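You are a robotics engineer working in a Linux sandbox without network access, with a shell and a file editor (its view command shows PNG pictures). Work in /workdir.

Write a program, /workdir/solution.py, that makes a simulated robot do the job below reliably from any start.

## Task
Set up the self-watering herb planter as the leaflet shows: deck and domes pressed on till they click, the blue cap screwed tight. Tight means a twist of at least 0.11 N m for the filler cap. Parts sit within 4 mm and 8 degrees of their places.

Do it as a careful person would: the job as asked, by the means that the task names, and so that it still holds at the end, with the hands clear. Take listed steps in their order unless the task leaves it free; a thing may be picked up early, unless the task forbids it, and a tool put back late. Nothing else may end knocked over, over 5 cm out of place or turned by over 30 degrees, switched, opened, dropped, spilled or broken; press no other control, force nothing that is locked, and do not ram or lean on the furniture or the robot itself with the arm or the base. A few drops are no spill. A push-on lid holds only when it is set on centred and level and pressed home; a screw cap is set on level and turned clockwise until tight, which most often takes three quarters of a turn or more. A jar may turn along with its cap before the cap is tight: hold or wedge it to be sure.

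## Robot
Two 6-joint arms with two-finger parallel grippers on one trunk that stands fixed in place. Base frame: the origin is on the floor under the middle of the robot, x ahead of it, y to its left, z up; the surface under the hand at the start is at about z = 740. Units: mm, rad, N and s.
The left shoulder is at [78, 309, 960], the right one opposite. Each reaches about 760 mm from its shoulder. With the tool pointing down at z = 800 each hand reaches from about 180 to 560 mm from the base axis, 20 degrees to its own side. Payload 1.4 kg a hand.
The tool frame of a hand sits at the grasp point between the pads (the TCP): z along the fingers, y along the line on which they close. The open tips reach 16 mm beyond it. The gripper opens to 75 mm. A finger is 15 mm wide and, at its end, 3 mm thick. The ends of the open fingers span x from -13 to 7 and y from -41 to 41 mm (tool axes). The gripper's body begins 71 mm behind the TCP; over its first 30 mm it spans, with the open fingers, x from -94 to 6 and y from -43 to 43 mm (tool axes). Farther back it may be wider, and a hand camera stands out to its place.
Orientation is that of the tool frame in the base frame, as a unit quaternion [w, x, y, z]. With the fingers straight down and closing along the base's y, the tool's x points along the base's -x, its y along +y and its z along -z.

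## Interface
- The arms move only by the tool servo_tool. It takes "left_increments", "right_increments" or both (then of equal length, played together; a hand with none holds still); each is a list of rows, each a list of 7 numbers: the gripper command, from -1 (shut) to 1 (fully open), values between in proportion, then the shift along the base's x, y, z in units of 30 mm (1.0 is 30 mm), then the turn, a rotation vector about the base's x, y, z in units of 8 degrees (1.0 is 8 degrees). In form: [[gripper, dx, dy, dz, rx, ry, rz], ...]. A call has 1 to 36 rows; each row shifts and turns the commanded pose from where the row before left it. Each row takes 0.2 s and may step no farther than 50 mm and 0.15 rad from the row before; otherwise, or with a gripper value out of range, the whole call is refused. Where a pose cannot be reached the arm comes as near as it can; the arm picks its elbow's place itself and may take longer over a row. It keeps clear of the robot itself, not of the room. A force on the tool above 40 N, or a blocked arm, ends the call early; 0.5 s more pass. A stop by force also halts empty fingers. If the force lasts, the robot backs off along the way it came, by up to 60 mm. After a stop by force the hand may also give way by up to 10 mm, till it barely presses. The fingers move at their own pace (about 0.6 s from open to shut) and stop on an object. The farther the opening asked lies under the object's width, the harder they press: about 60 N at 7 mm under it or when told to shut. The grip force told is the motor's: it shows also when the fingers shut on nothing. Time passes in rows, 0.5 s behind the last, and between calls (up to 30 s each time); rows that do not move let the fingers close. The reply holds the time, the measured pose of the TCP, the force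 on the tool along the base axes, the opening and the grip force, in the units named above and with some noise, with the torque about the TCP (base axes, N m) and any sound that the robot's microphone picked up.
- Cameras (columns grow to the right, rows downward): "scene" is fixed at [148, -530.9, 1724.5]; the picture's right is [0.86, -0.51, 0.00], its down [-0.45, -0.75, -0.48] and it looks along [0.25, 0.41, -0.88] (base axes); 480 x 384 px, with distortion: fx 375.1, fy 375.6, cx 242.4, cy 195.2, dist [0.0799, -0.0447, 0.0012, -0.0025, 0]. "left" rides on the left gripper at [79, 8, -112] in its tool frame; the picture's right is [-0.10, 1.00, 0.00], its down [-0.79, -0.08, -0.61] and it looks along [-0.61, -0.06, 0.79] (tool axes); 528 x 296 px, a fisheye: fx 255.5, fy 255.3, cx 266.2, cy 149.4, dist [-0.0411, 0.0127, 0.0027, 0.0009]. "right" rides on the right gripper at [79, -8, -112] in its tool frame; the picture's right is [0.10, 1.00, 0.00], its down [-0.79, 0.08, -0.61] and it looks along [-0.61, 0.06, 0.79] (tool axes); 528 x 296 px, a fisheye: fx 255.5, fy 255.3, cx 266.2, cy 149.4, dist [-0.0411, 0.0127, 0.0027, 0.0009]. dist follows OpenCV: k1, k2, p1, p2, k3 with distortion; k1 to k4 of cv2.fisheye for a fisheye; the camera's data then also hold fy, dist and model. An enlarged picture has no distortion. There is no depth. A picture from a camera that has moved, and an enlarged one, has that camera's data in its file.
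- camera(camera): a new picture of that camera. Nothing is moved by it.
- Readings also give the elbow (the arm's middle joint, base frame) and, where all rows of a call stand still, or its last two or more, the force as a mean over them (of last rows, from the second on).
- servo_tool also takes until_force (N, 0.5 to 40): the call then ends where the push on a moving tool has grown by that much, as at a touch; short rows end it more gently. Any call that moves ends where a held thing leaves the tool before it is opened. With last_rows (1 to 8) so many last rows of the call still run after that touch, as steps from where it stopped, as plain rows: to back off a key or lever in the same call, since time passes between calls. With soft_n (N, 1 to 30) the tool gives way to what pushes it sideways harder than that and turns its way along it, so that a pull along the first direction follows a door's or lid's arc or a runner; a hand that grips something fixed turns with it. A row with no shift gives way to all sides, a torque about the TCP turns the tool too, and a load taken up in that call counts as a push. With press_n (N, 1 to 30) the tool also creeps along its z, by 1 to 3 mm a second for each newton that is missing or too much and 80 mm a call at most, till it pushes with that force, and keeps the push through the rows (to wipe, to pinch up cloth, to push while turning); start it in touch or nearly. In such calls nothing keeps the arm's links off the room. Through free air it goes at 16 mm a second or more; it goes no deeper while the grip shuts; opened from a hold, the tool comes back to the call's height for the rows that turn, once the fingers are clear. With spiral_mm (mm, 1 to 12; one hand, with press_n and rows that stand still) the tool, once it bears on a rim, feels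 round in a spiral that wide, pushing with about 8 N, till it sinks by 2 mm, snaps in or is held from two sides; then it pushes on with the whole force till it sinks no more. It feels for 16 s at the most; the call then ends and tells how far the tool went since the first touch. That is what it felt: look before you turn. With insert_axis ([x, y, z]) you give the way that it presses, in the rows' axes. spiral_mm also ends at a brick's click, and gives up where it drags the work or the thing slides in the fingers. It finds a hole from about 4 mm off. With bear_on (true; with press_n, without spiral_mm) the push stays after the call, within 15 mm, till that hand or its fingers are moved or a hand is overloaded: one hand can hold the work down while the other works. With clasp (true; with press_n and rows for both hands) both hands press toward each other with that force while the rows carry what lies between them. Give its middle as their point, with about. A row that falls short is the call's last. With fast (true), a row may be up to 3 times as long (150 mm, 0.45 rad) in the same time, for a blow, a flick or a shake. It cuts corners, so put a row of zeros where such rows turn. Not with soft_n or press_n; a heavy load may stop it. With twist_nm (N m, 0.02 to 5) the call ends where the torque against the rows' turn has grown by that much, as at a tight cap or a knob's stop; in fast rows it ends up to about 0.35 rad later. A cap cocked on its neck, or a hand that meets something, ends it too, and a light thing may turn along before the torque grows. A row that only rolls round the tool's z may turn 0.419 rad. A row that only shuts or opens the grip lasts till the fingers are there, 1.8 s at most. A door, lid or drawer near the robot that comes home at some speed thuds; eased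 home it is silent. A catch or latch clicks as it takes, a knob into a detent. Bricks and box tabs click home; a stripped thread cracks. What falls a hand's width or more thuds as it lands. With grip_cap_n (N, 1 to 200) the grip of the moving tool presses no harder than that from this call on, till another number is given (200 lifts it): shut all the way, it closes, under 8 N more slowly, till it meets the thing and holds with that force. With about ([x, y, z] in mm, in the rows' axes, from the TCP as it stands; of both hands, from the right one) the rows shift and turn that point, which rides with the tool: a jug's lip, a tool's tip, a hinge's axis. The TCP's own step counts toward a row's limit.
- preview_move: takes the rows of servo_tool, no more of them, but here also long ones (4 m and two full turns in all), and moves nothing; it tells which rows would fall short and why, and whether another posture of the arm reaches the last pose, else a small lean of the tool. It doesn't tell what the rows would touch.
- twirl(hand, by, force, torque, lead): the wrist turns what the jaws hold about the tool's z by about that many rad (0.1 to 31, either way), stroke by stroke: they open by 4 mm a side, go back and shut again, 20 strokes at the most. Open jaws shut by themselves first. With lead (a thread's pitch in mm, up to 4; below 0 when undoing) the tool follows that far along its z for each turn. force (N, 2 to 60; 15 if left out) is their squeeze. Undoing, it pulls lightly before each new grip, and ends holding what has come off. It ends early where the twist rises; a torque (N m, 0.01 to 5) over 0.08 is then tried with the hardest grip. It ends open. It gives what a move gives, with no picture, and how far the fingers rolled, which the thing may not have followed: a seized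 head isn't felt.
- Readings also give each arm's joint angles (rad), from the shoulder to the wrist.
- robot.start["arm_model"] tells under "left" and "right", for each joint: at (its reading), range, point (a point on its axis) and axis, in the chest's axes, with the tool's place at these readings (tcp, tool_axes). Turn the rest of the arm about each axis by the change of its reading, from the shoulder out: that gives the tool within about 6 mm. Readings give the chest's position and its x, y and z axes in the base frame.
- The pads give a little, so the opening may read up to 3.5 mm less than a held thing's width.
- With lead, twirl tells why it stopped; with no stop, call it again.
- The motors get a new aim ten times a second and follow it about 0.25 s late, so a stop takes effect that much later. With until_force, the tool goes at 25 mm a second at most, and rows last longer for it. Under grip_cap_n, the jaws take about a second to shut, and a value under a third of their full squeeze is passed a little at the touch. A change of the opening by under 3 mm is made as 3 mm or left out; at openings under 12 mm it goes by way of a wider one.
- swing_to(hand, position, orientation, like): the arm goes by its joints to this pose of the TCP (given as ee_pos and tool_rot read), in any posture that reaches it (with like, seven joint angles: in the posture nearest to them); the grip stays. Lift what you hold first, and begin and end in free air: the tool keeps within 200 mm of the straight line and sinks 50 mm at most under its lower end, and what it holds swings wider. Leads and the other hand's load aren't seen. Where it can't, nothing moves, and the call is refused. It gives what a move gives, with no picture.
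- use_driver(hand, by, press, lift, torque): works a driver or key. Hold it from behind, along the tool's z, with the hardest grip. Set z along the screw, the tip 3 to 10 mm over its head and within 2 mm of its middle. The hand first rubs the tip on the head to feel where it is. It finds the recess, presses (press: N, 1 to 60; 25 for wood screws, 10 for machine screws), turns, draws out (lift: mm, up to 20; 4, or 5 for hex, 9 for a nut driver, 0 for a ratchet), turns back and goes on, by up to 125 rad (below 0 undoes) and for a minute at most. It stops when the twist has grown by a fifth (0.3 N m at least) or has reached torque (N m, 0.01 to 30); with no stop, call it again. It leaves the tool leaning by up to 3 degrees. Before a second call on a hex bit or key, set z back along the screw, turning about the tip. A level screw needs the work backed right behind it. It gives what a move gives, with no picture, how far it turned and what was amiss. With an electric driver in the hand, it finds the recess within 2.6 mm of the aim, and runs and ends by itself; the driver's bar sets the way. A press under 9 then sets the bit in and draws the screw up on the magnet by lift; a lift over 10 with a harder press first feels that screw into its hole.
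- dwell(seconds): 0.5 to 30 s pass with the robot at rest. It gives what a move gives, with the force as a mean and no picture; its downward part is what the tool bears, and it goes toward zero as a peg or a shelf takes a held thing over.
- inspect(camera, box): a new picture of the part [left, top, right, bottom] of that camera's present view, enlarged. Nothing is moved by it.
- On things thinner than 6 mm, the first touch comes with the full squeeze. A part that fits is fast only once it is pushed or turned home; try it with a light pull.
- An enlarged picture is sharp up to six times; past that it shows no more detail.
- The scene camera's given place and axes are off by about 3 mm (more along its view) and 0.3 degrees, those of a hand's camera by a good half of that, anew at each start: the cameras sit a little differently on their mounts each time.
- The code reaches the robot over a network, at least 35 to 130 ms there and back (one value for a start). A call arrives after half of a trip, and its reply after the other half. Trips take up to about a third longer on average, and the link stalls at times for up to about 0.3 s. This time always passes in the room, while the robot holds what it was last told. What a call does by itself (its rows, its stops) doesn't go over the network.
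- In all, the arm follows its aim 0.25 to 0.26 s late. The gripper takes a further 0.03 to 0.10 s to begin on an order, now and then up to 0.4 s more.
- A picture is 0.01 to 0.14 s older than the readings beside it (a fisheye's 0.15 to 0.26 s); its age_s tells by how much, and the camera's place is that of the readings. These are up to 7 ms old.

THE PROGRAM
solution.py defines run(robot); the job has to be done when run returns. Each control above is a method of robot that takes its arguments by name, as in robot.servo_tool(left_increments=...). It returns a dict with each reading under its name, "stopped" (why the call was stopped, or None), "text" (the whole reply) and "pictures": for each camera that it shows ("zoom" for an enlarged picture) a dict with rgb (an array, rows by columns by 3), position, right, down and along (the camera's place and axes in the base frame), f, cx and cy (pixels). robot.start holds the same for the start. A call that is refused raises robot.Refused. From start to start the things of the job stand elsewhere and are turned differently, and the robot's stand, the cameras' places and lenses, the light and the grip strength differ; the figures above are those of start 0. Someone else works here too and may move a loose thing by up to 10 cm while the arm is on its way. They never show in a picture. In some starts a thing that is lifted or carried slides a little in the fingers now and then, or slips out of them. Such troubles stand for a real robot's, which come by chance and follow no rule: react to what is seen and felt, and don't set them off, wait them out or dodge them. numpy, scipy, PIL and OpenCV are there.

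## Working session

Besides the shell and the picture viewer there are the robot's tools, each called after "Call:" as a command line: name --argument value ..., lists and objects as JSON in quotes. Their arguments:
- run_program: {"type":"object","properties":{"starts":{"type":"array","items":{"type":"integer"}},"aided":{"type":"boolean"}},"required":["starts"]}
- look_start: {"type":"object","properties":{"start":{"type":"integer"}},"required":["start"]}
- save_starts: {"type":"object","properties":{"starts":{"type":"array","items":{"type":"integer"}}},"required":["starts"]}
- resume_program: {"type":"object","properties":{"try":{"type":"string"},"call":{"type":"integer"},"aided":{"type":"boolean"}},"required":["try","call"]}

Start 0 reads:
time: 0.0
left_ee_pos: [277.3, 438.8, 966.7]
left_tool_rot: [-0.013, -0.007, 1.0, 0.001]
left_ft_force: [-0.3, -0.1, 0.5]
left_moment: [-0.01, 0.01, -0.04]
left_opening: 75.0
left_gripper_force: 0.0
left_joint angles: [-0.483, 0.113, 0.0, 1.763, 1.29, 1.585, -0.468]
left_elbow: [104.0, 323.0, 1222.0]
right_ee_pos: [243.7, -484.8, 1023.4]
right_tool_rot: [-0.003, 0.007, 1.0, -0.003]
right_ft_force: [0.5, -0.5, 0.0]
right_moment: [-0.01, 0.02, -0.01]
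right_opening: 75.0
right_gripper_force: 0.0
right_joint angles: [-0.677, 0.094, 0.0, 1.553, 1.494, 1.58, -0.663]
right_elbow: [95.1, -328.1, 1223.0]
chest position: [-0.2, 0.1, 960.1]
chest axes: [[1.0, -0.0002, 0.0], [0.0002, 1.0, 0.0], [0.0, 0.0, 1.0]]
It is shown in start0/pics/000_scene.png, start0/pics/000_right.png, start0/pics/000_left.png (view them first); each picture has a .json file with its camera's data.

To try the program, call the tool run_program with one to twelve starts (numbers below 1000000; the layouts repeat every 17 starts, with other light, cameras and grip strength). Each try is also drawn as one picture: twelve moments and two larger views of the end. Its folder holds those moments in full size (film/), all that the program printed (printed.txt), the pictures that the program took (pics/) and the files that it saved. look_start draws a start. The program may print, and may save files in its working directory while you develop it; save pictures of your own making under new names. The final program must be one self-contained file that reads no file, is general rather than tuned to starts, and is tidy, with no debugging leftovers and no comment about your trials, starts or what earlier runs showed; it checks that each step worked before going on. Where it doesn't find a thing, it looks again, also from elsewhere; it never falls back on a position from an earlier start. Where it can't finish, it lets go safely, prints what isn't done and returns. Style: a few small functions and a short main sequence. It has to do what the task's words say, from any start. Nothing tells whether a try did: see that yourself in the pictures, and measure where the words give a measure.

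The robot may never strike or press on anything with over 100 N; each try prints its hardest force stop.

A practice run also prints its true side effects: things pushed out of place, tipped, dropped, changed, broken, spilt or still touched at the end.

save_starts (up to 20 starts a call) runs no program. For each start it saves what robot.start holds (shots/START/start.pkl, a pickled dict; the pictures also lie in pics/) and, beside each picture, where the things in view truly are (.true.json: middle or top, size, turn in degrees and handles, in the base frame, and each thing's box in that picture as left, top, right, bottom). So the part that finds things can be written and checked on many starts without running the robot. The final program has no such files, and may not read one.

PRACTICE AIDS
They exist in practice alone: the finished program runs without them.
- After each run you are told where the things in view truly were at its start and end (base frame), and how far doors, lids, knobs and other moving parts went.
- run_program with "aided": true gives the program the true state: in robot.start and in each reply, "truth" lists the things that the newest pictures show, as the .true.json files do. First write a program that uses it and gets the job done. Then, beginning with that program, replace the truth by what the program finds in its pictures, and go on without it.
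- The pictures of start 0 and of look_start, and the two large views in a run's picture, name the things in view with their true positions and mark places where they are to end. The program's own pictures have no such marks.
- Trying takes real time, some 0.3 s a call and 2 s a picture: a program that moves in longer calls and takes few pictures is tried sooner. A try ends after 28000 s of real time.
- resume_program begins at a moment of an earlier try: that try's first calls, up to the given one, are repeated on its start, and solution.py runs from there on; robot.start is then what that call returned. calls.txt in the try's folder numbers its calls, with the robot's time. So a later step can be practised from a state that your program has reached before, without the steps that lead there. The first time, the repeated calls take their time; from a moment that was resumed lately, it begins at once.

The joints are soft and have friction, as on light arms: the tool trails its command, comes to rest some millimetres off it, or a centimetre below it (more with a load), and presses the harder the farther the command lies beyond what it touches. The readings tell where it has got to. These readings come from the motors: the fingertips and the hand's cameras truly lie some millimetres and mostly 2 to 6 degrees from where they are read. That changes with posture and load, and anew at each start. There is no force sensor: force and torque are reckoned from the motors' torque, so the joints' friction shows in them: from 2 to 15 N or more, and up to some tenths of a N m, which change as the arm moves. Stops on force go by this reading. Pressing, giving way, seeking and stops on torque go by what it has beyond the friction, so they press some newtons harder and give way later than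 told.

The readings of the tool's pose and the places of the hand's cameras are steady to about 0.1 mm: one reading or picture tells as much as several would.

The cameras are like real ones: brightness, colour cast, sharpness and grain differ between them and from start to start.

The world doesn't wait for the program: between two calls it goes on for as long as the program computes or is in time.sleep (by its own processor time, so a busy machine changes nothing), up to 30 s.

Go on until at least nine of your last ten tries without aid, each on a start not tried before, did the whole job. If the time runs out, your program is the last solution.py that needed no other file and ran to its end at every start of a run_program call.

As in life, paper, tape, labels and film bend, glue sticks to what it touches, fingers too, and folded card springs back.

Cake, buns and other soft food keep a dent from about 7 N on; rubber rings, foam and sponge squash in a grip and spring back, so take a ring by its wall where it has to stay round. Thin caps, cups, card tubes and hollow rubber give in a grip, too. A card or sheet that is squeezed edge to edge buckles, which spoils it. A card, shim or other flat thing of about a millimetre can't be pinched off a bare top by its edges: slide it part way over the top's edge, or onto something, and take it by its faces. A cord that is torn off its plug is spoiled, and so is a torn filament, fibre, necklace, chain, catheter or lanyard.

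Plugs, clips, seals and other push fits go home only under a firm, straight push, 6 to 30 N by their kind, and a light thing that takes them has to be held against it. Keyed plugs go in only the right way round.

```bash
cd /workdir; ls -laR . | head -50; cat start0/pics/*.json; nproc; python3 -c "import cv2, scipy, numpy; print(cv2.__version__, scipy.__version__, numpy.__version__)"
```

```text
.:
total 16
drwxr-xr-x  4 agent agent 4096 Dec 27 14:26 .
drwxr-xr-x 22 root  root  4096 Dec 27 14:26 ..
drwxr-xr-x  2 agent agent 4096 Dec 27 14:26 pics
drwxr-xr-x  3 agent agent 4096 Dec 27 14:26 start0

./pics:
total 8
drwxr-xr-x 2 agent agent 4096 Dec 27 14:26 .
drwxr-xr-x 4 agent agent 4096 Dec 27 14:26 ..

./start0:
total 12
drwxr-xr-x 3 agent agent 4096 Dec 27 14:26 .
drwxr-xr-x 4 agent agent 4096 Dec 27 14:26 ..
drwxr-xr-x 2 agent agent 4096 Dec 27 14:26 pics

./start0/pics:
total 824
drwxr-xr-x 2 agent agent   4096 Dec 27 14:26 .
drwxr-xr-x 3 agent agent   4096 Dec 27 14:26 ..
-rw-r--r-- 1 agent agent    273 Jan  1  1970 000_left.json
-rw-r--r-- 1 agent agent 247082 Jan  1  1970 000_left.png
-rw-r--r-- 1 agent agent    273 Jan  1  1970 000_right.json
-rw-r--r-- 1 agent agent 253902 Jan  1  1970 000_right.png
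-rw-r--r-- 1 agent agent    276 Jan  1  1970 000_scene.json
-rw-r--r-- 1 agent agent 318169 Jan  1  1970 000_scene.png
{"position": [200.8, 444.8, 1081.5], "right": [0.0825, 0.9966, -0.0007], "down": [0.8038, -0.066, 0.5913], "along": [0.5892, -0.0494, -0.8065], "f": 255.5, "cx": 266.2, "cy": 149.4, "fy": 255.3, "dist": [-0.0411, 0.0127, 0.0027, 0.0009], "model": "fisheye", "age_s": 0.214}{"position": [164.7, -490.9, 1135.6], "right": [-0.0836, 0.9965, -0.0048], "down": [0.7915, 0.0692, 0.6072], "along": [0.6054, 0.047, -0.7945], "f": 255.5, "cx": 266.2, "cy": 149.4, "fy": 255.3, "dist": [-0.0411, 0.0127, 0.0027, 0.0009], "model": "fisheye", "age_s": 0.236}{"position": [148.0, -530.9, 1724.5], "right": [0.8572, -0.5149, 0.0], "down": [-0.4512, -0.7511, -0.4819], "along": [0.2482, 0.4131, -0.8762], "f": 375.1, "cx": 242.4, "cy": 195.2, "fy": 375.6, "dist": [0.0799, -0.0447, 0.0012, -0.0025, 0], "model": "radial", "age_s": 0.067}2
4.12.0 1.16.1 2.3.5
```

View /workdir/start0/pics/000_scene.png

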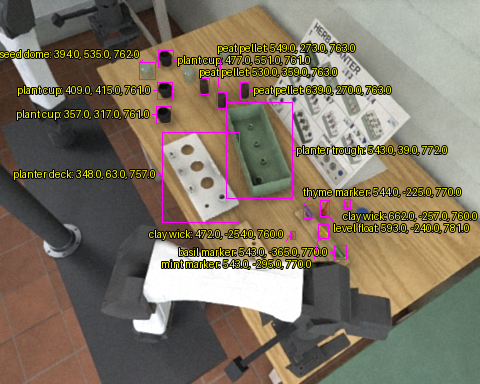

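View /workdir/start0/pics/000_right.png

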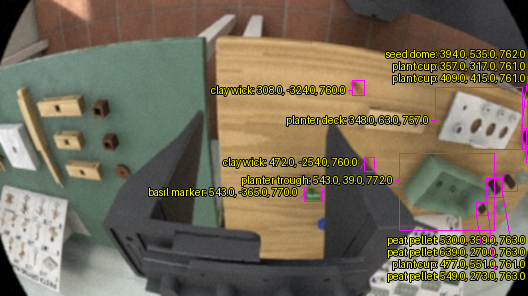

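View /workdir/start0/pics/000_left.png

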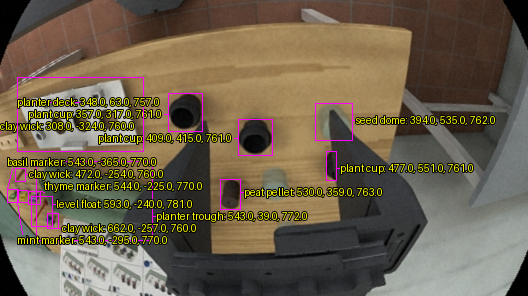

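Call:
save_starts --starts '[0,1,2,3,4,5,6,7,8,9,10,11,12,13,14,15,16]'

```text
shots/0: start.pkl, pics/000_scene.true.json, pics/000_right.true.json, pics/000_left.true.json
shots/1: start.pkl, pics/000_scene.true.json, pics/000_right.true.json, pics/000_left.true.json
shots/2: start.pkl, pics/000_scene.true.json, pics/000_right.true.json, pics/000_left.true.json
shots/3: start.pkl, pics/000_scene.true.json, pics/000_right.true.json, pics/000_left.true.json
shots/4: start.pkl, pics/000_scene.true.json, pics/000_right.true.json, pics/000_left.true.json
shots/5: start.pkl, pics/000_scene.true.json, pics/000_right.true.json, pics/000_left.true.json
shots/6: start.pkl, pics/000_scene.true.json, pics/000_right.true.json, pics/000_left.true.json
shots/7: start.pkl, pics/000_scene.true.json, pics/000_right.true.json, pics/000_left.true.json
shots/8: start.pkl, pics/000_scene.true.json, pics/000_right.true.json, pics/000_left.true.json
shots/9: start.pkl, pics/000_scene.true.json, pics/000_right.true.json, pics/000_left.true.json
shots/10: start.pkl, pics/000_scene.true.json, pics/000_right.true.json, pics/000_left.true.json
shots/11: start.pkl, pics/000_scene.true.json, pics/000_right.true.json, pics/000_left.true.json
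shots/12: start.pkl, pics/000_scene.true.json, pics/000_right.true.json, pics/000_left.true.json
shots/13: start.pkl, pics/000_scene.true.json, pics/000_right.true.json, pics/000_left.true.json
shots/14: start.pkl, pics/000_scene.true.json, pics/000_right.true.json, pics/000_left.true.json
shots/15: start.pkl, pics/000_scene.true.json, pics/000_right.true.json, pics/000_left.true.json
shots/16: start.pkl, pics/000_scene.true.json, pics/000_right.true.json, pics/000_left.true.json
```

Call:
look_start --start 1

```text
time: 0.0
left_ee_pos: [280.8, 430.7, 968.5]
left_tool_rot: [-0.01, -0.007, 1.0, 0.003]
left_ft_force: [1.3, -0.3, -0.6]
left_moment: [0.02, -0.04, 0.06]
left_opening: 74.9
left_gripper_force: 0.0
left_joint angles: [-0.454, 0.105, 0.0, 1.765, 1.288, 1.585, -0.438]
left_elbow: [103.1, 321.0, 1223.0]
right_ee_pos: [240.0, -495.3, 968.4]
right_tool_rot: [-0.003, 0.008, 1.0, -0.003]
right_ft_force: [-0.3, -0.7, 0.0]
right_moment: [-0.02, 0.0, 0.03]
right_opening: 74.9
right_gripper_force: 0.1
right_joint angles: [-0.714, 0.098, 0.0, 1.77, 1.274, 1.58, -0.698]
right_elbow: [94.0, -330.2, 1223.0]
chest position: [0.1, 0.1, 960.0]
chest axes: [[1.0, -0.0002, 0.0], [0.0002, 1.0, 0.0], [0.0, 0.0, 1.0]]
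pictures: runs/002_start1/pics/000_scene.png, runs/002_start1/pics/000_right.png, runs/002_start1/pics/000_left.png
```

```bash
cd /workdir; ls -R shots/0; for c in scene left right; do python3 -m json.tool shots/0/pics/000_$c.true.json --compact; echo; done; python3 -c "
import pickle
s=pickle.load(open('shots/0/start.pkl','rb'))
for k,v in s.items():
    if k=='pictures':
        for c,p in v.items(): print(c,{a:(b if a!='rgb' else b.shape) for a,b in p.items()})
    else: print(k,repr(v))
"
```

```text
shots/0:
pics
start.pkl

shots/0/pics:
000_left.json
000_left.png
000_left.true.json
000_right.json
000_right.png
000_right.true.json
000_scene.json
000_scene.png
000_scene.true.json
{"time_s":0.0,"things":[{"name":"planter trough","centre":[543.0,39.0,772.0],"size":[300.0,120.0,65.0],"yaw":-106.0,"tilt":0,"foot_top_z":[740.0,805.0],"box":[226,102,292,198]},{"name":"clay wick","centre":[308.0,-324.0,760.0],"size":[10.0,10.0,40.0],"yaw":63.0,"tilt":0,"foot_top_z":[740.0,780.0]},{"name":"plant cup","centre":[409.0,415.0,761.0],"size":[50.0,50.0,43.0],"yaw":84.0,"tilt":0,"foot_top_z":[740.0,783.0],"box":[157,82,172,99]},{"name":"peat pellet","centre":[530.0,359.0,763.0],"size":[32.0,32.0,47.0],"yaw":117.0,"tilt":0,"foot_top_z":[740.0,787.0],"box":[199,78,209,94]},{"name":"basil marker","centre":[543.0,-365.0,770.0],"size":[36.0,5.0,44.0],"yaw":-90.0,"tilt":0,"foot_top_z":[748.0,792.0],"box":[334,245,346,259]},{"name":"clay wick","centre":[472.0,-254.0,760.0],"size":[10.0,10.0,40.0],"yaw":-119.0,"tilt":0,"foot_top_z":[740.0,780.0],"box":[290,231,295,239]},{"name":"plant cup","centre":[357.0,317.0,761.0],"size":[50.0,50.0,43.0],"yaw":-156.0,"tilt":0,"foot_top_z":[740.0,783.0],"box":[156,106,171,123]},{"name":"peat pellet","centre":[639.0,270.0,763.0],"size":[32.0,32.0,47.0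],"yaw":-61.0,"tilt":0,"foot_top_z":[740.0,787.0],"box":[240,82,249,99]},{"name":"thyme marker","centre":[544.0,-225.0,770.0],"size":[36.0,5.0,44.0],"yaw":-90.0,"tilt":0,"foot_top_z":[748.0,792.0],"box":[303,205,313,218]},{"name":"clay wick","centre":[662.0,-257.0,760.0],"size":[10.0,10.0,40.0],"yaw":-66.0,"tilt":0,"foot_top_z":[740.0,780.0],"box":[344,199,350,208]},{"name":"plant cup","centre":[477.0,551.0,761.0],"size":[50.0,50.0,43.0],"yaw":159.0,"tilt":0,"foot_top_z":[740.0,783.0],"box":[158,50,173,67]},{"name":"peat pellet","centre":[549.0,273.0,763.0],"size":[32.0,32.0,47.0],"yaw":-149.0,"tilt":0,"foot_top_z":[740.0,787.0],"box":[217,92,226,108]},{"name":"mint marker","centre":[543.0,-295.0,770.0],"size":[36.0,5.0,44.0],"yaw":-90.0,"tilt":0,"foot_top_z":[748.0,792.0],"box":[318,224,328,238]},{"name":"level float","centre":[593.0,-240.0,781.0],"size":[18.0,18.0,82.0],"yaw":-116.0,"tilt":0,"foot_top_z":[740.0,822.0],"box":[320,200,329,216]},{"name":"planter deck","centre":[348.0,63.0,757.0],"size":[300.0,120.0,34.0],"yaw":-92.0,"tilt":0,"foot_top_z":[740.0,774.0],"box":[162,132,239,222]},{"name":"seed dome","centre":[394.0,535.0,762.0],"size":[48.0,48.0,45.0],"yaw":18.0,"tilt":0,"foot_top_z":[740.0,785.0],"box":[139,62,155,79]}]}

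{"time_s":0.0,"things":[{"name":"planter trough","centre":[543.0,39.0,772.0],"size":[300.0,120.0,65.0],"yaw":-106.0,"tilt":0,"foot_top_z":[740.0,805.0],"box":[36,161,152,240]},{"name":"clay wick","centre":[308.0,-324.0,760.0],"size":[10.0,10.0,40.0],"yaw":63.0,"tilt":0,"foot_top_z":[740.0,780.0],"box":[-16,122,-12,129]},{"name":"plant cup","centre":[409.0,415.0,761.0],"size":[50.0,50.0,43.0],"yaw":84.0,"tilt":0,"foot_top_z":[740.0,783.0],"box":[238,119,272,155]},{"name":"peat pellet","centre":[530.0,359.0,763.0],"size":[32.0,32.0,47.0],"yaw":117.0,"tilt":0,"foot_top_z":[740.0,787.0],"box":[220,179,240,209]},{"name":"basil marker","centre":[543.0,-365.0,770.0],"size":[36.0,5.0,44.0],"yaw":-90.0,"tilt":0,"foot_top_z":[748.0,792.0],"box":[7,189,18,202]},{"name":"clay wick","centre":[472.0,-254.0,760.0],"size":[10.0,10.0,40.0],"yaw":-119.0,"tilt":0,"foot_top_z":[740.0,780.0],"box":[15,168,25,181]},{"name":"plant cup","centre":[357.0,317.0,761.0],"size":[50.0,50.0,43.0],"yaw":-156.0,"tilt":0,"foot_top_z":[740.0,783.0],"box":[168,93,202,131]},{"name":"peat pellet","centre":[639.0,270.0,763.0],"size":[32.0,32.0,47.0],"yaw":-61.0,"tilt":0,"foot_top_z":[740.0,787.0]},{"name":"thyme marker","centre":[544.0,-225.0,770.0],"size":[36.0,5.0,44.0],"yaw":-90.0,"tilt":0,"foot_top_z":[748.0,792.0],"box":[28,191,40,204]},{"name":"clay wick","centre":[662.0,-257.0,760.0],"size":[10.0,10.0,40.0],"yaw":-66.0,"tilt":0,"foot_top_z":[740.0,780.0],"box":[47,213,58,228]},{"name":"plant cup","centre":[477.0,551.0,761.0],"size":[50.0,50.0,43.0],"yaw":159.0,"tilt":0,"foot_top_z":[740.0,783.0],"box":[326,151,336,180]},{"name":"peat pellet","centre":[549.0,273.0,763.0],"size":[32.0,32.0,47.0],"yaw":-149.0,"tilt":0,"foot_top_z":[740.0,787.0]},{"name":"mint marker","centre":[543.0,-295.0,770.0],"size":[36.0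,5.0,44.0],"yaw":-90.0,"tilt":0,"foot_top_z":[748.0,792.0],"box":[17,190,28,202]},{"name":"level float","centre":[593.0,-240.0,781.0],"size":[18.0,18.0,82.0],"yaw":-116.0,"tilt":0,"foot_top_z":[740.0,822.0],"box":[31,196,52,226]},{"name":"planter deck","centre":[348.0,63.0,757.0],"size":[300.0,120.0,34.0],"yaw":-92.0,"tilt":0,"foot_top_z":[740.0,774.0],"box":[17,77,143,151]},{"name":"seed dome","centre":[394.0,535.0,762.0],"size":[48.0,48.0,45.0],"yaw":18.0,"tilt":0,"foot_top_z":[740.0,785.0],"box":[315,103,352,140]}]}

{"time_s":0.0,"things":[{"name":"planter trough","centre":[543.0,39.0,772.0],"size":[300.0,120.0,65.0],"yaw":-106.0,"tilt":0,"foot_top_z":[740.0,805.0],"box":[399,153,494,230]},{"name":"clay wick","centre":[308.0,-324.0,760.0],"size":[10.0,10.0,40.0],"yaw":63.0,"tilt":0,"foot_top_z":[740.0,780.0],"box":[352,80,364,95]},{"name":"plant cup","centre":[409.0,415.0,761.0],"size":[50.0,50.0,43.0],"yaw":84.0,"tilt":0,"foot_top_z":[740.0,783.0],"box":[526,145,540,162]},{"name":"peat pellet","centre":[530.0,359.0,763.0],"size":[32.0,32.0,47.0],"yaw":117.0,"tilt":0,"foot_top_z":[740.0,787.0],"box":[502,173,517,191]},{"name":"basil marker","centre":[543.0,-365.0,770.0],"size":[36.0,5.0,44.0],"yaw":-90.0,"tilt":0,"foot_top_z":[748.0,792.0],"box":[304,187,322,201]},{"name":"clay wick","centre":[472.0,-254.0,760.0],"size":[10.0,10.0,40.0],"yaw":-119.0,"tilt":0,"foot_top_z":[740.0,780.0],"box":[364,157,374,171]},{"name":"plant cup","centre":[357.0,317.0,761.0],"size":[50.0,50.0,43.0],"yaw":-156.0,"tilt":0,"foot_top_z":[740.0,783.0],"box":[521,128,537,148]},{"name":"peat pellet","centre":[639.0,270.0,763.0],"size":[32.0,32.0,47.0],"yaw":-61.0,"tilt":0,"foot_top_z":[740.0,787.0],"box":[476,202,487,215]},{"name":"thyme marker","centre":[544.0,-225.0,770.0],"size":[36.0,5.0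,44.0],"yaw":-90.0,"tilt":0,"foot_top_z":[748.0,792.0]},{"name":"clay wick","centre":[662.0,-257.0,760.0],"size":[10.0,10.0,40.0],"yaw":-66.0,"tilt":0,"foot_top_z":[740.0,780.0]},{"name":"plant cup","centre":[477.0,551.0,761.0],"size":[50.0,50.0,43.0],"yaw":159.0,"tilt":0,"foot_top_z":[740.0,783.0],"box":[531,161,544,177]},{"name":"peat pellet","centre":[549.0,273.0,763.0],"size":[32.0,32.0,47.0],"yaw":-149.0,"tilt":0,"foot_top_z":[740.0,787.0],"box":[486,178,502,197]},{"name":"mint marker","centre":[543.0,-295.0,770.0],"size":[36.0,5.0,44.0],"yaw":-90.0,"tilt":0,"foot_top_z":[748.0,792.0]},{"name":"level float","centre":[593.0,-240.0,781.0],"size":[18.0,18.0,82.0],"yaw":-116.0,"tilt":0,"foot_top_z":[740.0,822.0]},{"name":"planter deck","centre":[348.0,63.0,757.0],"size":[300.0,120.0,34.0],"yaw":-92.0,"tilt":0,"foot_top_z":[740.0,774.0],"box":[435,87,522,149]},{"name":"seed dome","centre":[394.0,535.0,762.0],"size":[48.0,48.0,45.0],"yaw":18.0,"tilt":0,"foot_top_z":[740.0,785.0],"box":[540,142,549,160]}]}

stopped None
text 'time: 0.0\nleft_ee_pos: [277.3, 438.8, 966.7]\nleft_tool_rot: [-0.013, -0.007, 1.0, 0.001]\nleft_ft_force: [-0.3, -0.1, 0.5]\nleft_moment: [-0.01, 0.01, -0.04]\nleft_opening: 75.0\nleft_gripper_force: 0.0\nleft_joint angles: [-0.483, 0.113, 0.0, 1.763, 1.29, 1.585, -0.468]\nleft_elbow: [104.0, 323.0, 1222.0]\nright_ee_pos: [243.7, -484.8, 1023.4]\nright_tool_rot: [-0.003, 0.007, 1.0, -0.003]\nright_ft_force: [0.5, -0.5, 0.0]\nright_moment: [-0.01, 0.02, -0.01]\nright_opening: 75.0\nright_gripper_force: 0.0\nright_joint angles: [-0.677, 0.094, 0.0, 1.553, 1.494, 1.58, -0.663]\nright_elbow: [95.1, -328.1, 1223.0]\nchest position: [-0.2, 0.1, 960.1]\nchest axes: [[1.0, -0.0002, 0.0], [0.0002, 1.0, 0.0], [0.0, 0.0, 1.0]]'
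time 0.0
left_ee_pos [277.3, 438.8, 966.7]
left_tool_rot [-0.013, -0.007, 1.0, 0.001]
left_ft_force [-0.3, -0.1, 0.5]
left_moment [-0.01, 0.01, -0.04]
left_opening 75.0
left_gripper_force 0.0
left_joint angles [-0.483, 0.113, 0.0, 1.763, 1.29, 1.585, -0.468]
left_elbow [104.0, 323.0, 1222.0]
right_ee_pos [243.7, -484.8, 1023.4]
right_tool_rot [-0.003, 0.007, 1.0, -0.003]
right_ft_force [0.5, -0.5, 0.0]
right_moment [-0.01, 0.02, -0.01]
right_opening 75.0
right_gripper_force 0.0
right_joint angles [-0.677, 0.094, 0.0, 1.553, 1.494, 1.58, -0.663]
right_elbow [95.1, -328.1, 1223.0]
chest position [-0.2, 0.1, 960.1]
chest axes [[1.0, -0.0002, 0.0], [0.0002, 1.0, 0.0], [0.0, 0.0, 1.0]]
scene {'position': array([ 148. , -530.9, 1724.5]), 'right': array([ 0.8572, -0.5149,  0.    ]), 'down': array([-0.4512, -0.7511, -0.4819]), 'along': array([ 0.2482,  0.4131, -0.8762]), 'f': 375.1, 'cx': 242.4, 'cy': 195.2, 'fy': 375.6, 'dist': array([ 0.0799, -0.0447,  0.0012, -0.0025,  0.    ]), 'model': 'radial', 'age_s': 0.067, 'rgb': (384, 480, 3)}
right {'position': array([ 164.7, -490.9, 1135.6]), 'right': array([-0.0836,  0.9965, -0.0048]), 'down': array([0.7915, 0.0692, 0.6072]), 'along': array([ 0.6054,  0.047 , -0.7945]), 'f': 255.5, 'cx': 266.2, 'cy': 149.4, 'fy': 255.3, 'dist': array([-0.0411,  0.0127,  0.0027,  0.0009]), 'model': 'fisheye', 'age_s': 0.236, 'rgb': (296, 528, 3)}
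left {'position': array([ 200.8,  444.8, 1081.5]), 'right': array([ 8.250e-02,  9.966e-01, -7.000e-04]), 'down': array([ 0.8038, -0.066 ,  0.5913]), 'along': array([ 0.5892, -0.0494, -0.8065]), 'f': 255.5, 'cx': 266.2, 'cy': 149.4, 'fy': 255.3, 'dist': array([-0.0411,  0.0127,  0.0027,  0.0009]), 'model': 'fisheye', 'age_s': 0.214, 'rgb': (296, 528, 3)}
arm_model {'left': {'at': [-0.48311, 0.11397, 0.0, 1.76208, 1.2891, 1.58389, -0.46862], 'range': [[-2.58309, 3.01942], [-1.53589, 2.05949], [0.0, 0.0], [0.03491, 3.05433], [-1.53589, 1.53589], [0.03491, 3.10669], [-2.05949, 2.05949]], 'point': [[60.0, 300.0, -40.9], [77.7, 309.3, 0.0], [77.7, 309.3, 0.0], [104.3, 323.2, 262.3], [327.2, 440.1, 245.9], [360.6, 457.7, 170.9], [324.7, 439.4, 136.6]], 'axis': [[0.0, 0.0, -1.0], [-0.4645, 0.8856, 0.0], [0.0, 0.0, 0.0], [-0.4645, 0.8856, 0.0], [-0.4645, 0.8856, 0.0], [0.8854, 0.4643, -0.0236], [0.027, -0.0007, 0.9996]], 'slides': [False, False, False, False, False, False, False], 'tcp': [277.2, 438.8, 6.8], 'tool_axes': [[-0.9995, -0.0143, 0.027], [-0.0143, 0.9999, 0.0011], [-0.027, 0.0007, -0.9996]]}, 'right': {'at': [-0.67789, 0.09495, 0.0, 1.55387, 1.494, 1.57952, -0.66357], 'range': [[-2.58309, 3.01942], [-1.53589, 2.05949], [0.0, 0.0], [0.03491, 3.05433], [-1.53589, 1.53589], [0.03491, 3.10669], [-2.05949, 2.05949]], 'point': [[60.0, -300.0, -40.9], [75.6, -312.5, 0.0], [75.6, -312.5, 0.0], [95.1, -328.2, 262.8], [289.0, -484.4, 303.5], [319.7, -509.1, 229.5], [288.7, -484.5, 194.2]], 'axis': [[0.0, 0.0, 1.0], [0.6272, 0.7789, 0.0], [0.0, 0.0, 0.0], [0.6272, 0.7789, 0.0], [0.6272, 0.7789, 0.0], [-0.7789, 0.6272, 0.0013], [-0.0065, -0.006, -1.0]], 'slides': [False, False, False, False, False, False, False], 'tcp': [243.8, -484.7, 63.5], 'tool_axes': [[-0.9999, 0.0144, 0.0064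], [0.0144, 0.9999, -0.0061], [-0.0065, -0.006, -1.0]]}}
```

View /workdir/runs/002_start1/pics/000_scene.png

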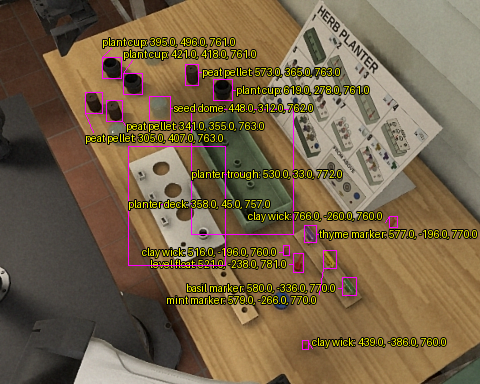

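```bash
cd /workdir; cat > solution.py <<'E'
from PIL import Image
def run(robot):
    for i,b in enumerate([[265,0,445,220],[280,0,380,80],[275,50,375,130],[285,100,385,180],[320,130,440,220],[120,130,230,270],[190,90,300,240],[70,50,240,150],[220,220,400,350]]):
        r=robot.inspect(camera='scene',box=b)
        print(r['text'], {k:v for k,v in r['pictures']['zoom'].items() if k!='rgb'}, r['pictures']['zoom']['rgb'].shape)
E
python3 - <<'E'
import json,glob
from PIL import Image
W=Image.new('RGB',(480*4,384*5))
for i in range(17):
    W.paste(Image.open(f'/workdir/shots/{i}/pics/000_scene.png'),(480*(i%4),384*(i//4)))
    j=json.load(open(f'/workdir/shots/{i}/pics/000_scene.json'));print(i,j['position'],j['along'],j['f'])
W.save('/workdir/all.png')
E
```

```text
0 [148.0, -530.9, 1724.5] [0.2482, 0.4131, -0.8762] 375.1
1 [218.9, -508.9, 1769.3] [0.2443, 0.4183, -0.8748] 484.7
2 [353.9, -695.6, 1585.8] [0.129, 0.6709, -0.7302] 471.1
3 [214.5, -505.0, 1758.8] [0.25, 0.4434, -0.8607] 432.4
4 [205.2, -452.2, 1679.4] [0.2513, 0.4428, -0.8607] 424.8
5 [-186.1, -847.9, 2278.3] [0.3806, 0.4639, -0.8] 513.1
6 [-471.5, -963.8, 2038.9] [0.5094, 0.5434, -0.6673] 513.1
7 [224.9, -556.7, 1714.7] [0.292, 0.4465, -0.8458] 477.0
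8 [338.2, -669.6, 1651.5] [0.1781, 0.5133, -0.8395] 389.1
9 [145.5, -633.0, 1664.5] [0.2771, 0.4716, -0.8372] 375.3
10 [-10.2, 1099.1, 2211.8] [0.2423, -0.5811, -0.7769] 513.1
11 [-159.1, -481.6, 1888.2] [0.4797, 0.3808, -0.7905] 513.1
12 [204.3, -479.8, 1661.5] [0.2525, 0.4317, -0.8659] 402.2
13 [315.9, -719.7, 1615.8] [0.1612, 0.6531, -0.7399] 513.1
14 [-198.2, -965.8, 2162.3] [0.3847, 0.5174, -0.7644] 513.1
15 [-12.9, -1247.7, 2060.1] [0.2771, 0.6615, -0.6969] 513.1
16 [86.7, -1499.5, 1594.9] [0.2254, 0.8643, -0.4497] 513.1
```

Call:
run_program --starts '[1]' --aided true

```text
start 1: the program ran to its end; ended at 1 s after 9 calls; force stops 0; side effects: none; picture: runs/003_start1/film.png
truly, at the start (base frame, mm): planter trough middle [530.0, 33.0, 772.0], turned -93.0 degrees; clay wick middle [516.0, -196.0, 760.0], turned -121.0 degrees; plant cup middle [619.0, 278.0, 761.0], turned 77.0 degrees; peat pellet middle [341.0, 355.0, 763.0], turned -180.0 degrees; basil marker middle [580.0, -336.0, 770.0], turned -89.0 degrees; clay wick middle [439.0, -386.0, 760.0], turned 3.0 degrees; plant cup middle [421.0, 418.0, 761.0], turned 26.0 degrees; peat pellet middle [573.0, 365.0, 763.0], turned -106.0 degrees; thyme marker middle [577.0, -196.0, 770.0], turned -89.0 degrees; clay wick middle [766.0, -260.0, 760.0], turned 152.0 degrees; plant cup middle [395.0, 496.0, 761.0], turned -178.0 degrees; peat pellet middle [305.0, 407.0, 763.0], turned 85.0 degrees; mint marker middle [579.0, -266.0, 770.0], turned -89.0 degrees; level float middle [521.0, -238.0, 781.0], turned -77.0 degrees; planter deck middle [358.0, 45.0, 757.0], turned -93.0 degrees; seed dome middle [448.0, 312.0, 762.0], turned 58.0 degrees
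truly, at the end (base frame, mm): planter trough middle [530.0, 33.0, 772.0], turned -93.0 degrees; clay wick middle [516.0, -196.0, 760.0], turned -121.0 degrees; plant cup middle [619.0, 278.0, 761.0], turned 77.0 degrees; peat pellet middle [341.0, 355.0, 763.0], turned -180.0 degrees; basil marker middle [580.0, -336.0, 770.0], turned -89.0 degrees; clay wick middle [439.0, -386.0, 760.0], turned 3.0 degrees; plant cup middle [421.0, 418.0, 761.0], turned 26.0 degrees; peat pellet middle [573.0, 365.0, 763.0], turned -106.0 degrees; thyme marker middle [577.0, -196.0, 770.0], turned -89.0 degrees; clay wick middle [766.0, -260.0, 760.0], turned 152.0 degrees; plant cup middle [395.0, 496.0, 761.0], turned -178.0 degrees; peat pellet middle [305.0, 407.0, 763.0], turned 85.0 degrees; mint marker middle [579.0, -266.0, 770.0], turned -89.0 degrees; level float middle [521.0, -238.0, 781.0], turned -77.0 degrees; planter deck middle [358.0, 45.0, 757.0], turned -93.0 degrees; seed dome middle [448.0, 312.0, 762.0], turned 58.0 degrees
4412, -0.7554, -0.4844]), 'along': array([ 0.2443,  0.4183, -0.8748]), 'f': 854.8, 'cx': 51.8, 'cy': 340.2, 'age_s': 0.066} (384, 480, 3)
4.83 times; it has an f, cx and cy of its own {'position': array([ 218.9, -508.9, 1769.3]), 'right': array([ 0.8635, -0.5043,  0.    ]), 'down': array([-0.4412, -0.7554, -0.4844]), 'along': array([ 0.2443,  0.4183, -0.8748]), 'f': 2343.4, 'cx': -180.8, 'cy': 934.6, 'age_s': 0.079} (384, 480, 3)
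4.83 times; it has an f, cx and cy of its own {'position': array([ 218.9, -508.9, 1769.3]), 'right': array([ 0.8635, -0.5043,  0.    ]), 'down': array([-0.4412, -0.7554, -0.4844]), 'along': array([ 0.2443,  0.4183, -0.8748]), 'f': 2339.5, 'cx': -157.1, 'cy': 696.3, 'age_s': 0.113} (384, 480, 3)
4.82 times; it has an f, cx and cy of its own {'position': array([ 218.9, -508.9, 1769.3]), 'right': array([ 0.8635, -0.5043,  0.    ]), 'down': array([-0.4412, -0.7554, -0.4844]), 'along': array([ 0.2443,  0.4183, -0.8748]), 'f': 2335.3, 'cx': -204.7, 'cy': 456.8, 'age_s': 0.07} (384, 480, 3)
4.05 times; it has an f, cx and cy of its own {'position': array([ 218.9, -508.9, 1769.3]), 'right': array([ 0.8635, -0.5043,  0.    ]), 'down': array([-0.4412, -0.7554, -0.4844]), 'along': array([ 0.2443,  0.4183, -0.8748]), 'f': 1964.0, 'cx': -313.9, 'cy': 273.5, 'age_s': 0.084} (384, 480, 3)
2.75 times; it has an f, cx and cy of its own {'position': array([ 218.9, -508.9, 1769.3]), 'right': array([ 0.8635, -0.5043,  0.    ]), 'down': array([-0.4412, -0.7554, -0.4844]), 'along': array([ 0.2443,  0.4183, -0.8748]), 'f': 1333.4, 'cx': 424.1, 'cy': 178.9, 'age_s': 0.117} (384, 480, 3)
2.57 times; it has an f, cx and cy of its own {'position': array([ 218.9, -508.9, 1769.3]), 'right': array([ 0.8635, -0.5043,  0.    ]), 'down': array([-0.4412, -0.7554, -0.4844]), 'along': array([ 0.2443,  0.4183, -0.8748]), 'f': 1245.4, 'cx': 233.0, 'cy': 269.1, 'age_s': 0.064} (384, 480, 3)
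2.86 times; it has an f, cx and cy of its own {'position': array([ 218.9, -508.9, 1769.3]), 'right': array([ 0.8635, -0.5043,  0.    ]), 'down': array([-0.4412, -0.7554, -0.4844]), 'along': array([ 0.2443,  0.4183, -0.8748]), 'f': 1384.3, 'cx': 486.4, 'cy': 461.7, 'age_s': 0.098} (384, 480, 3)
2.68 times; it has an f, cx and cy of its own {'position': array([ 218.9, -508.9, 1769.3]), 'right': array([ 0.8635, -0.5043,  0.    ]), 'down': array([-0.4412, -0.7554, -0.4844]), 'along': array([ 0.2443,  0.4183, -0.8748]), 'f': 1298.7, 'cx': 60.0, 'cy': -46.3, 'age_s': 0.122} (384, 480, 3)
```

View /workdir/all.png

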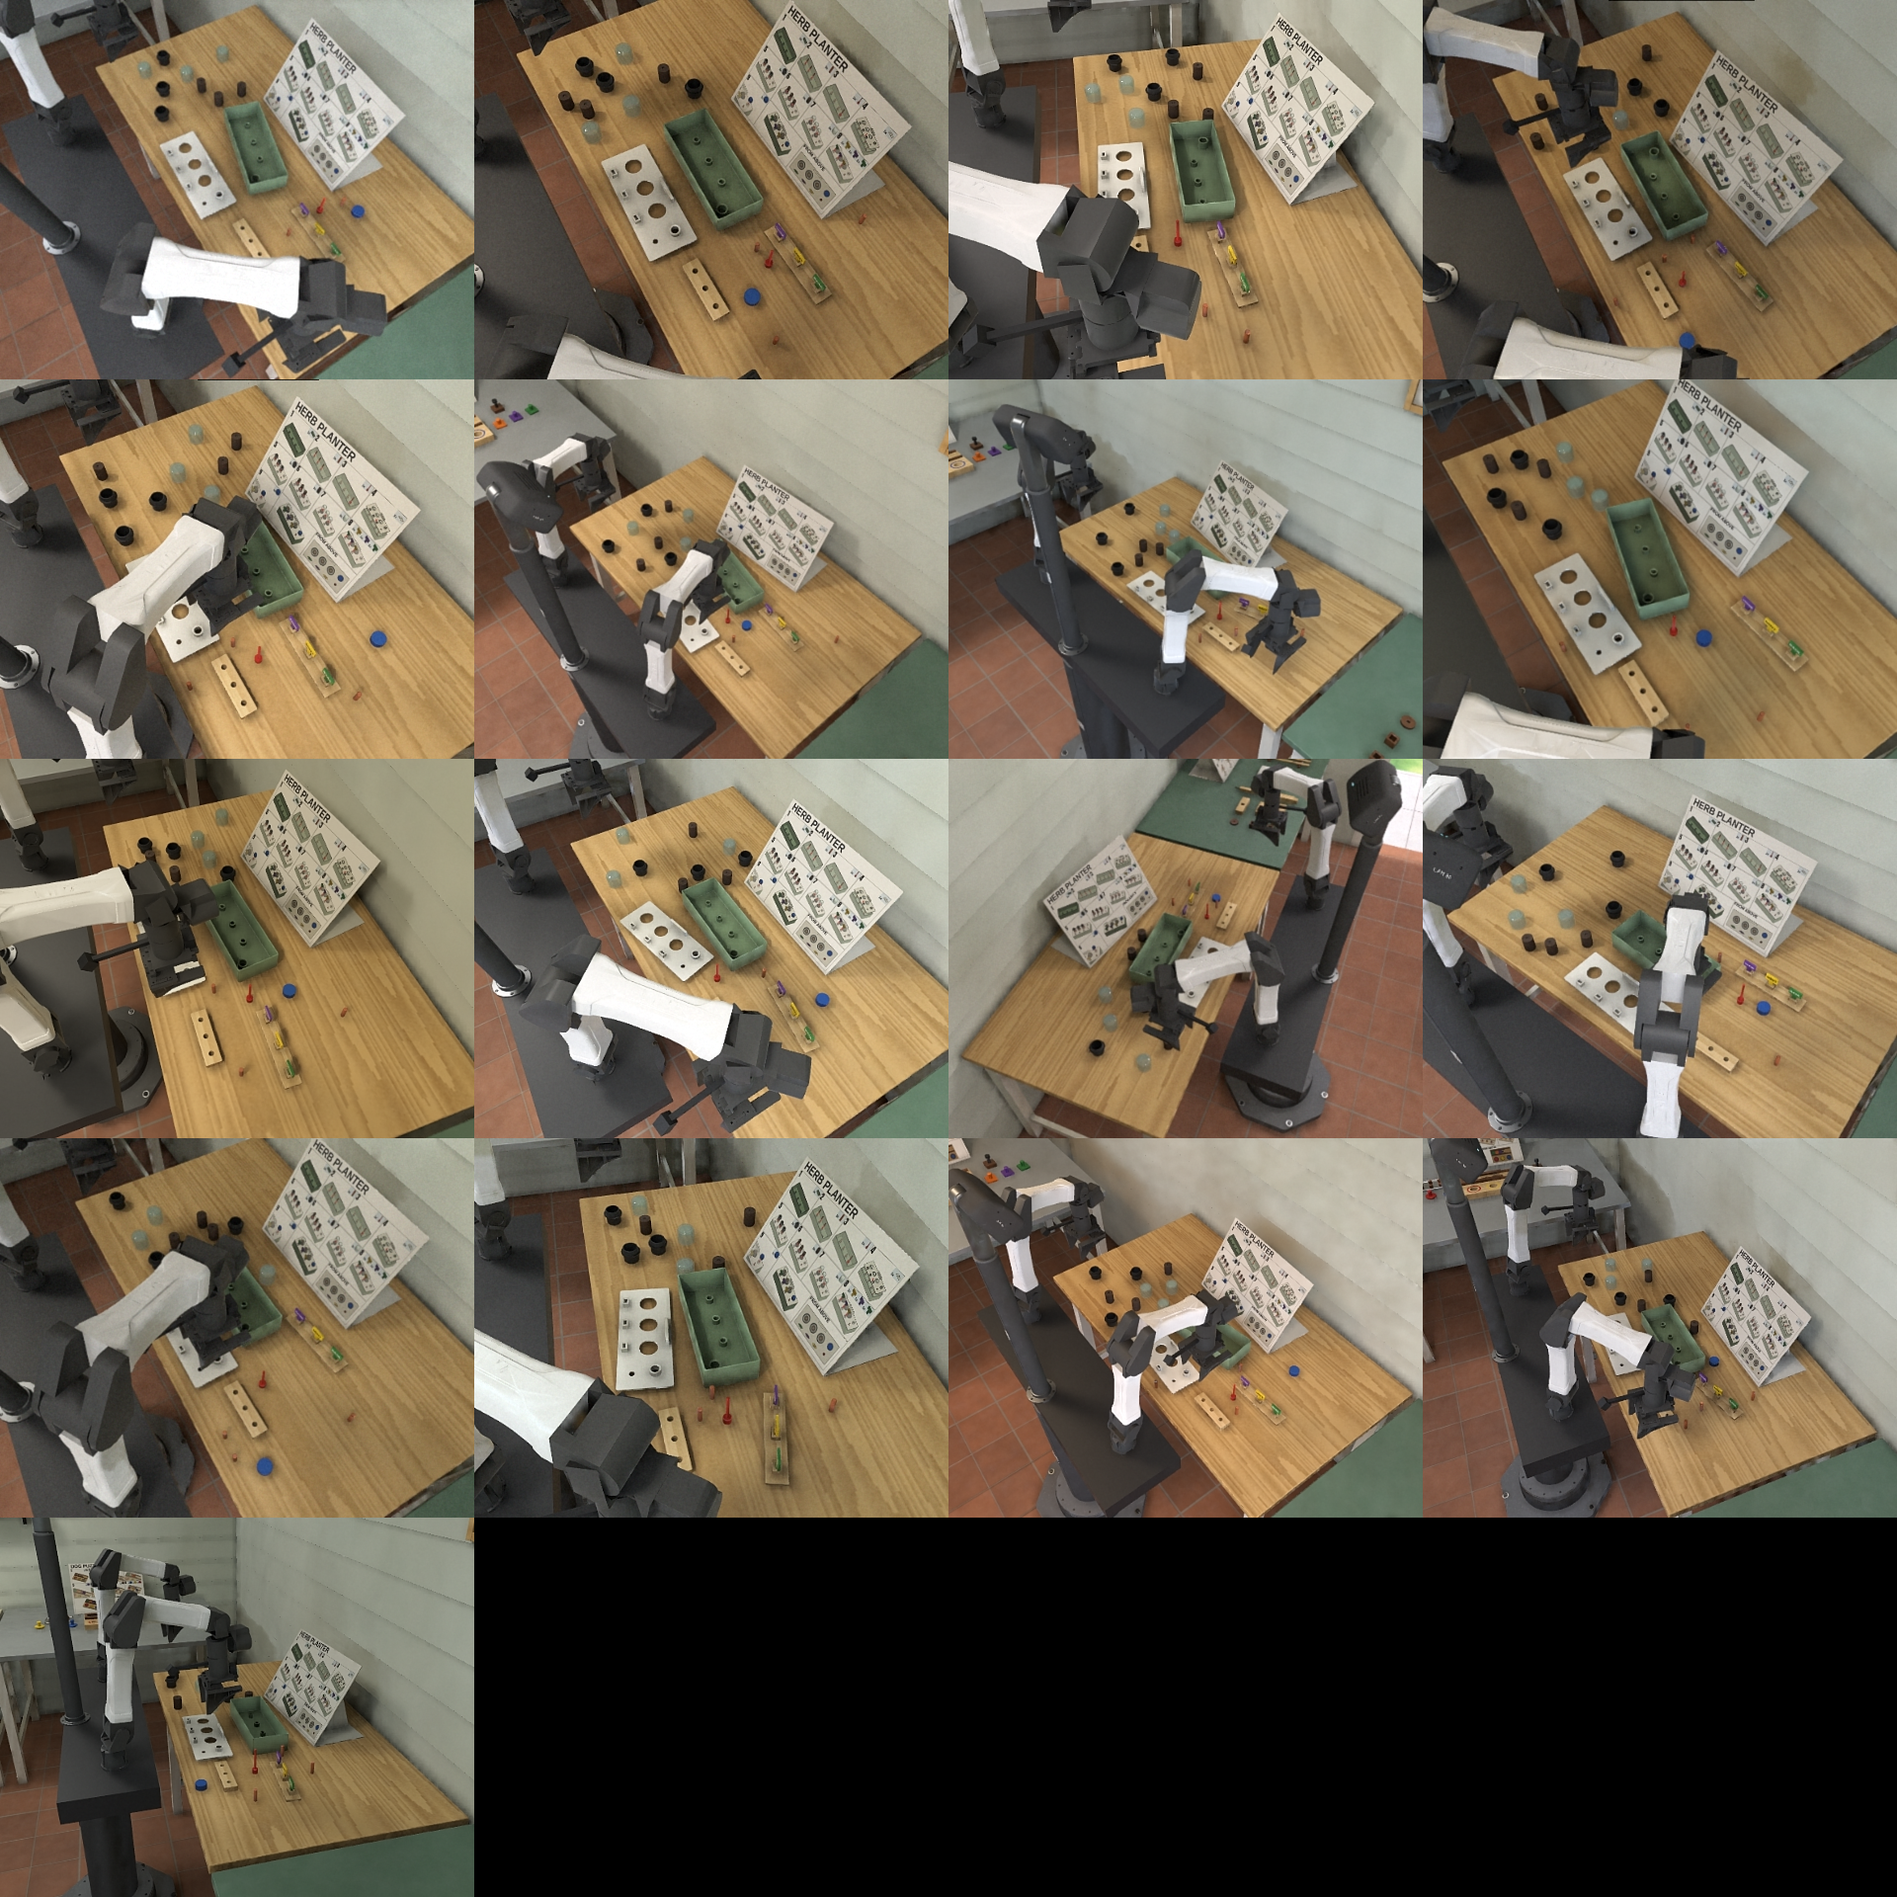

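```bash
cd /workdir; ls -R runs/003_start1; cat runs/003_start1/calls.txt; cat > mont.py <<'E'
import sys
from PIL import Image
out=sys.argv[1]; n=int(sys.argv[2]); fs=sys.argv[3:]
ims=[Image.open(f).convert('RGB') for f in fs]
w=max(i.width for i in ims);h=max(i.height for i in ims)
W=Image.new('RGB',(w*n,h*((len(ims)+n-1)//n)))
for k,i in enumerate(ims): W.paste(i,(w*(k%n),h*(k//n)))
W.save(out)
E
python3 mont.py m.png 3 runs/003_start1/pics/*zoom*.png
```

```text
runs/003_start1:
calls.txt
film
film.png
pics
printed.txt
solution.py

runs/003_start1/film:
00_0s.png
01_0s.png
02_0s.png
03_0s.png
04_0s.png
05_0s.png
06_1s.png
07_1s.png
08_1s.png
09_1s.png
10_1s.png
11_1s.png

runs/003_start1/pics:
000_left.json
000_left.png
000_right.json
000_right.png
000_scene.json
000_scene.png
001_zoom.json
001_zoom.png
002_zoom.json
002_zoom.png
003_zoom.json
003_zoom.png
004_zoom.json
004_zoom.png
005_zoom.json
005_zoom.png
006_zoom.json
006_zoom.png
007_zoom.json
007_zoom.png
008_zoom.json
008_zoom.png
009_zoom.json
009_zoom.png
1 0.1 s inspect
2 0.1 s inspect
3 0.2 s inspect
4 0.3 s inspect
5 0.4 s inspect
6 0.5 s inspect
7 0.6 s inspect
8 0.7 s inspect
9 0.8 s inspect
```

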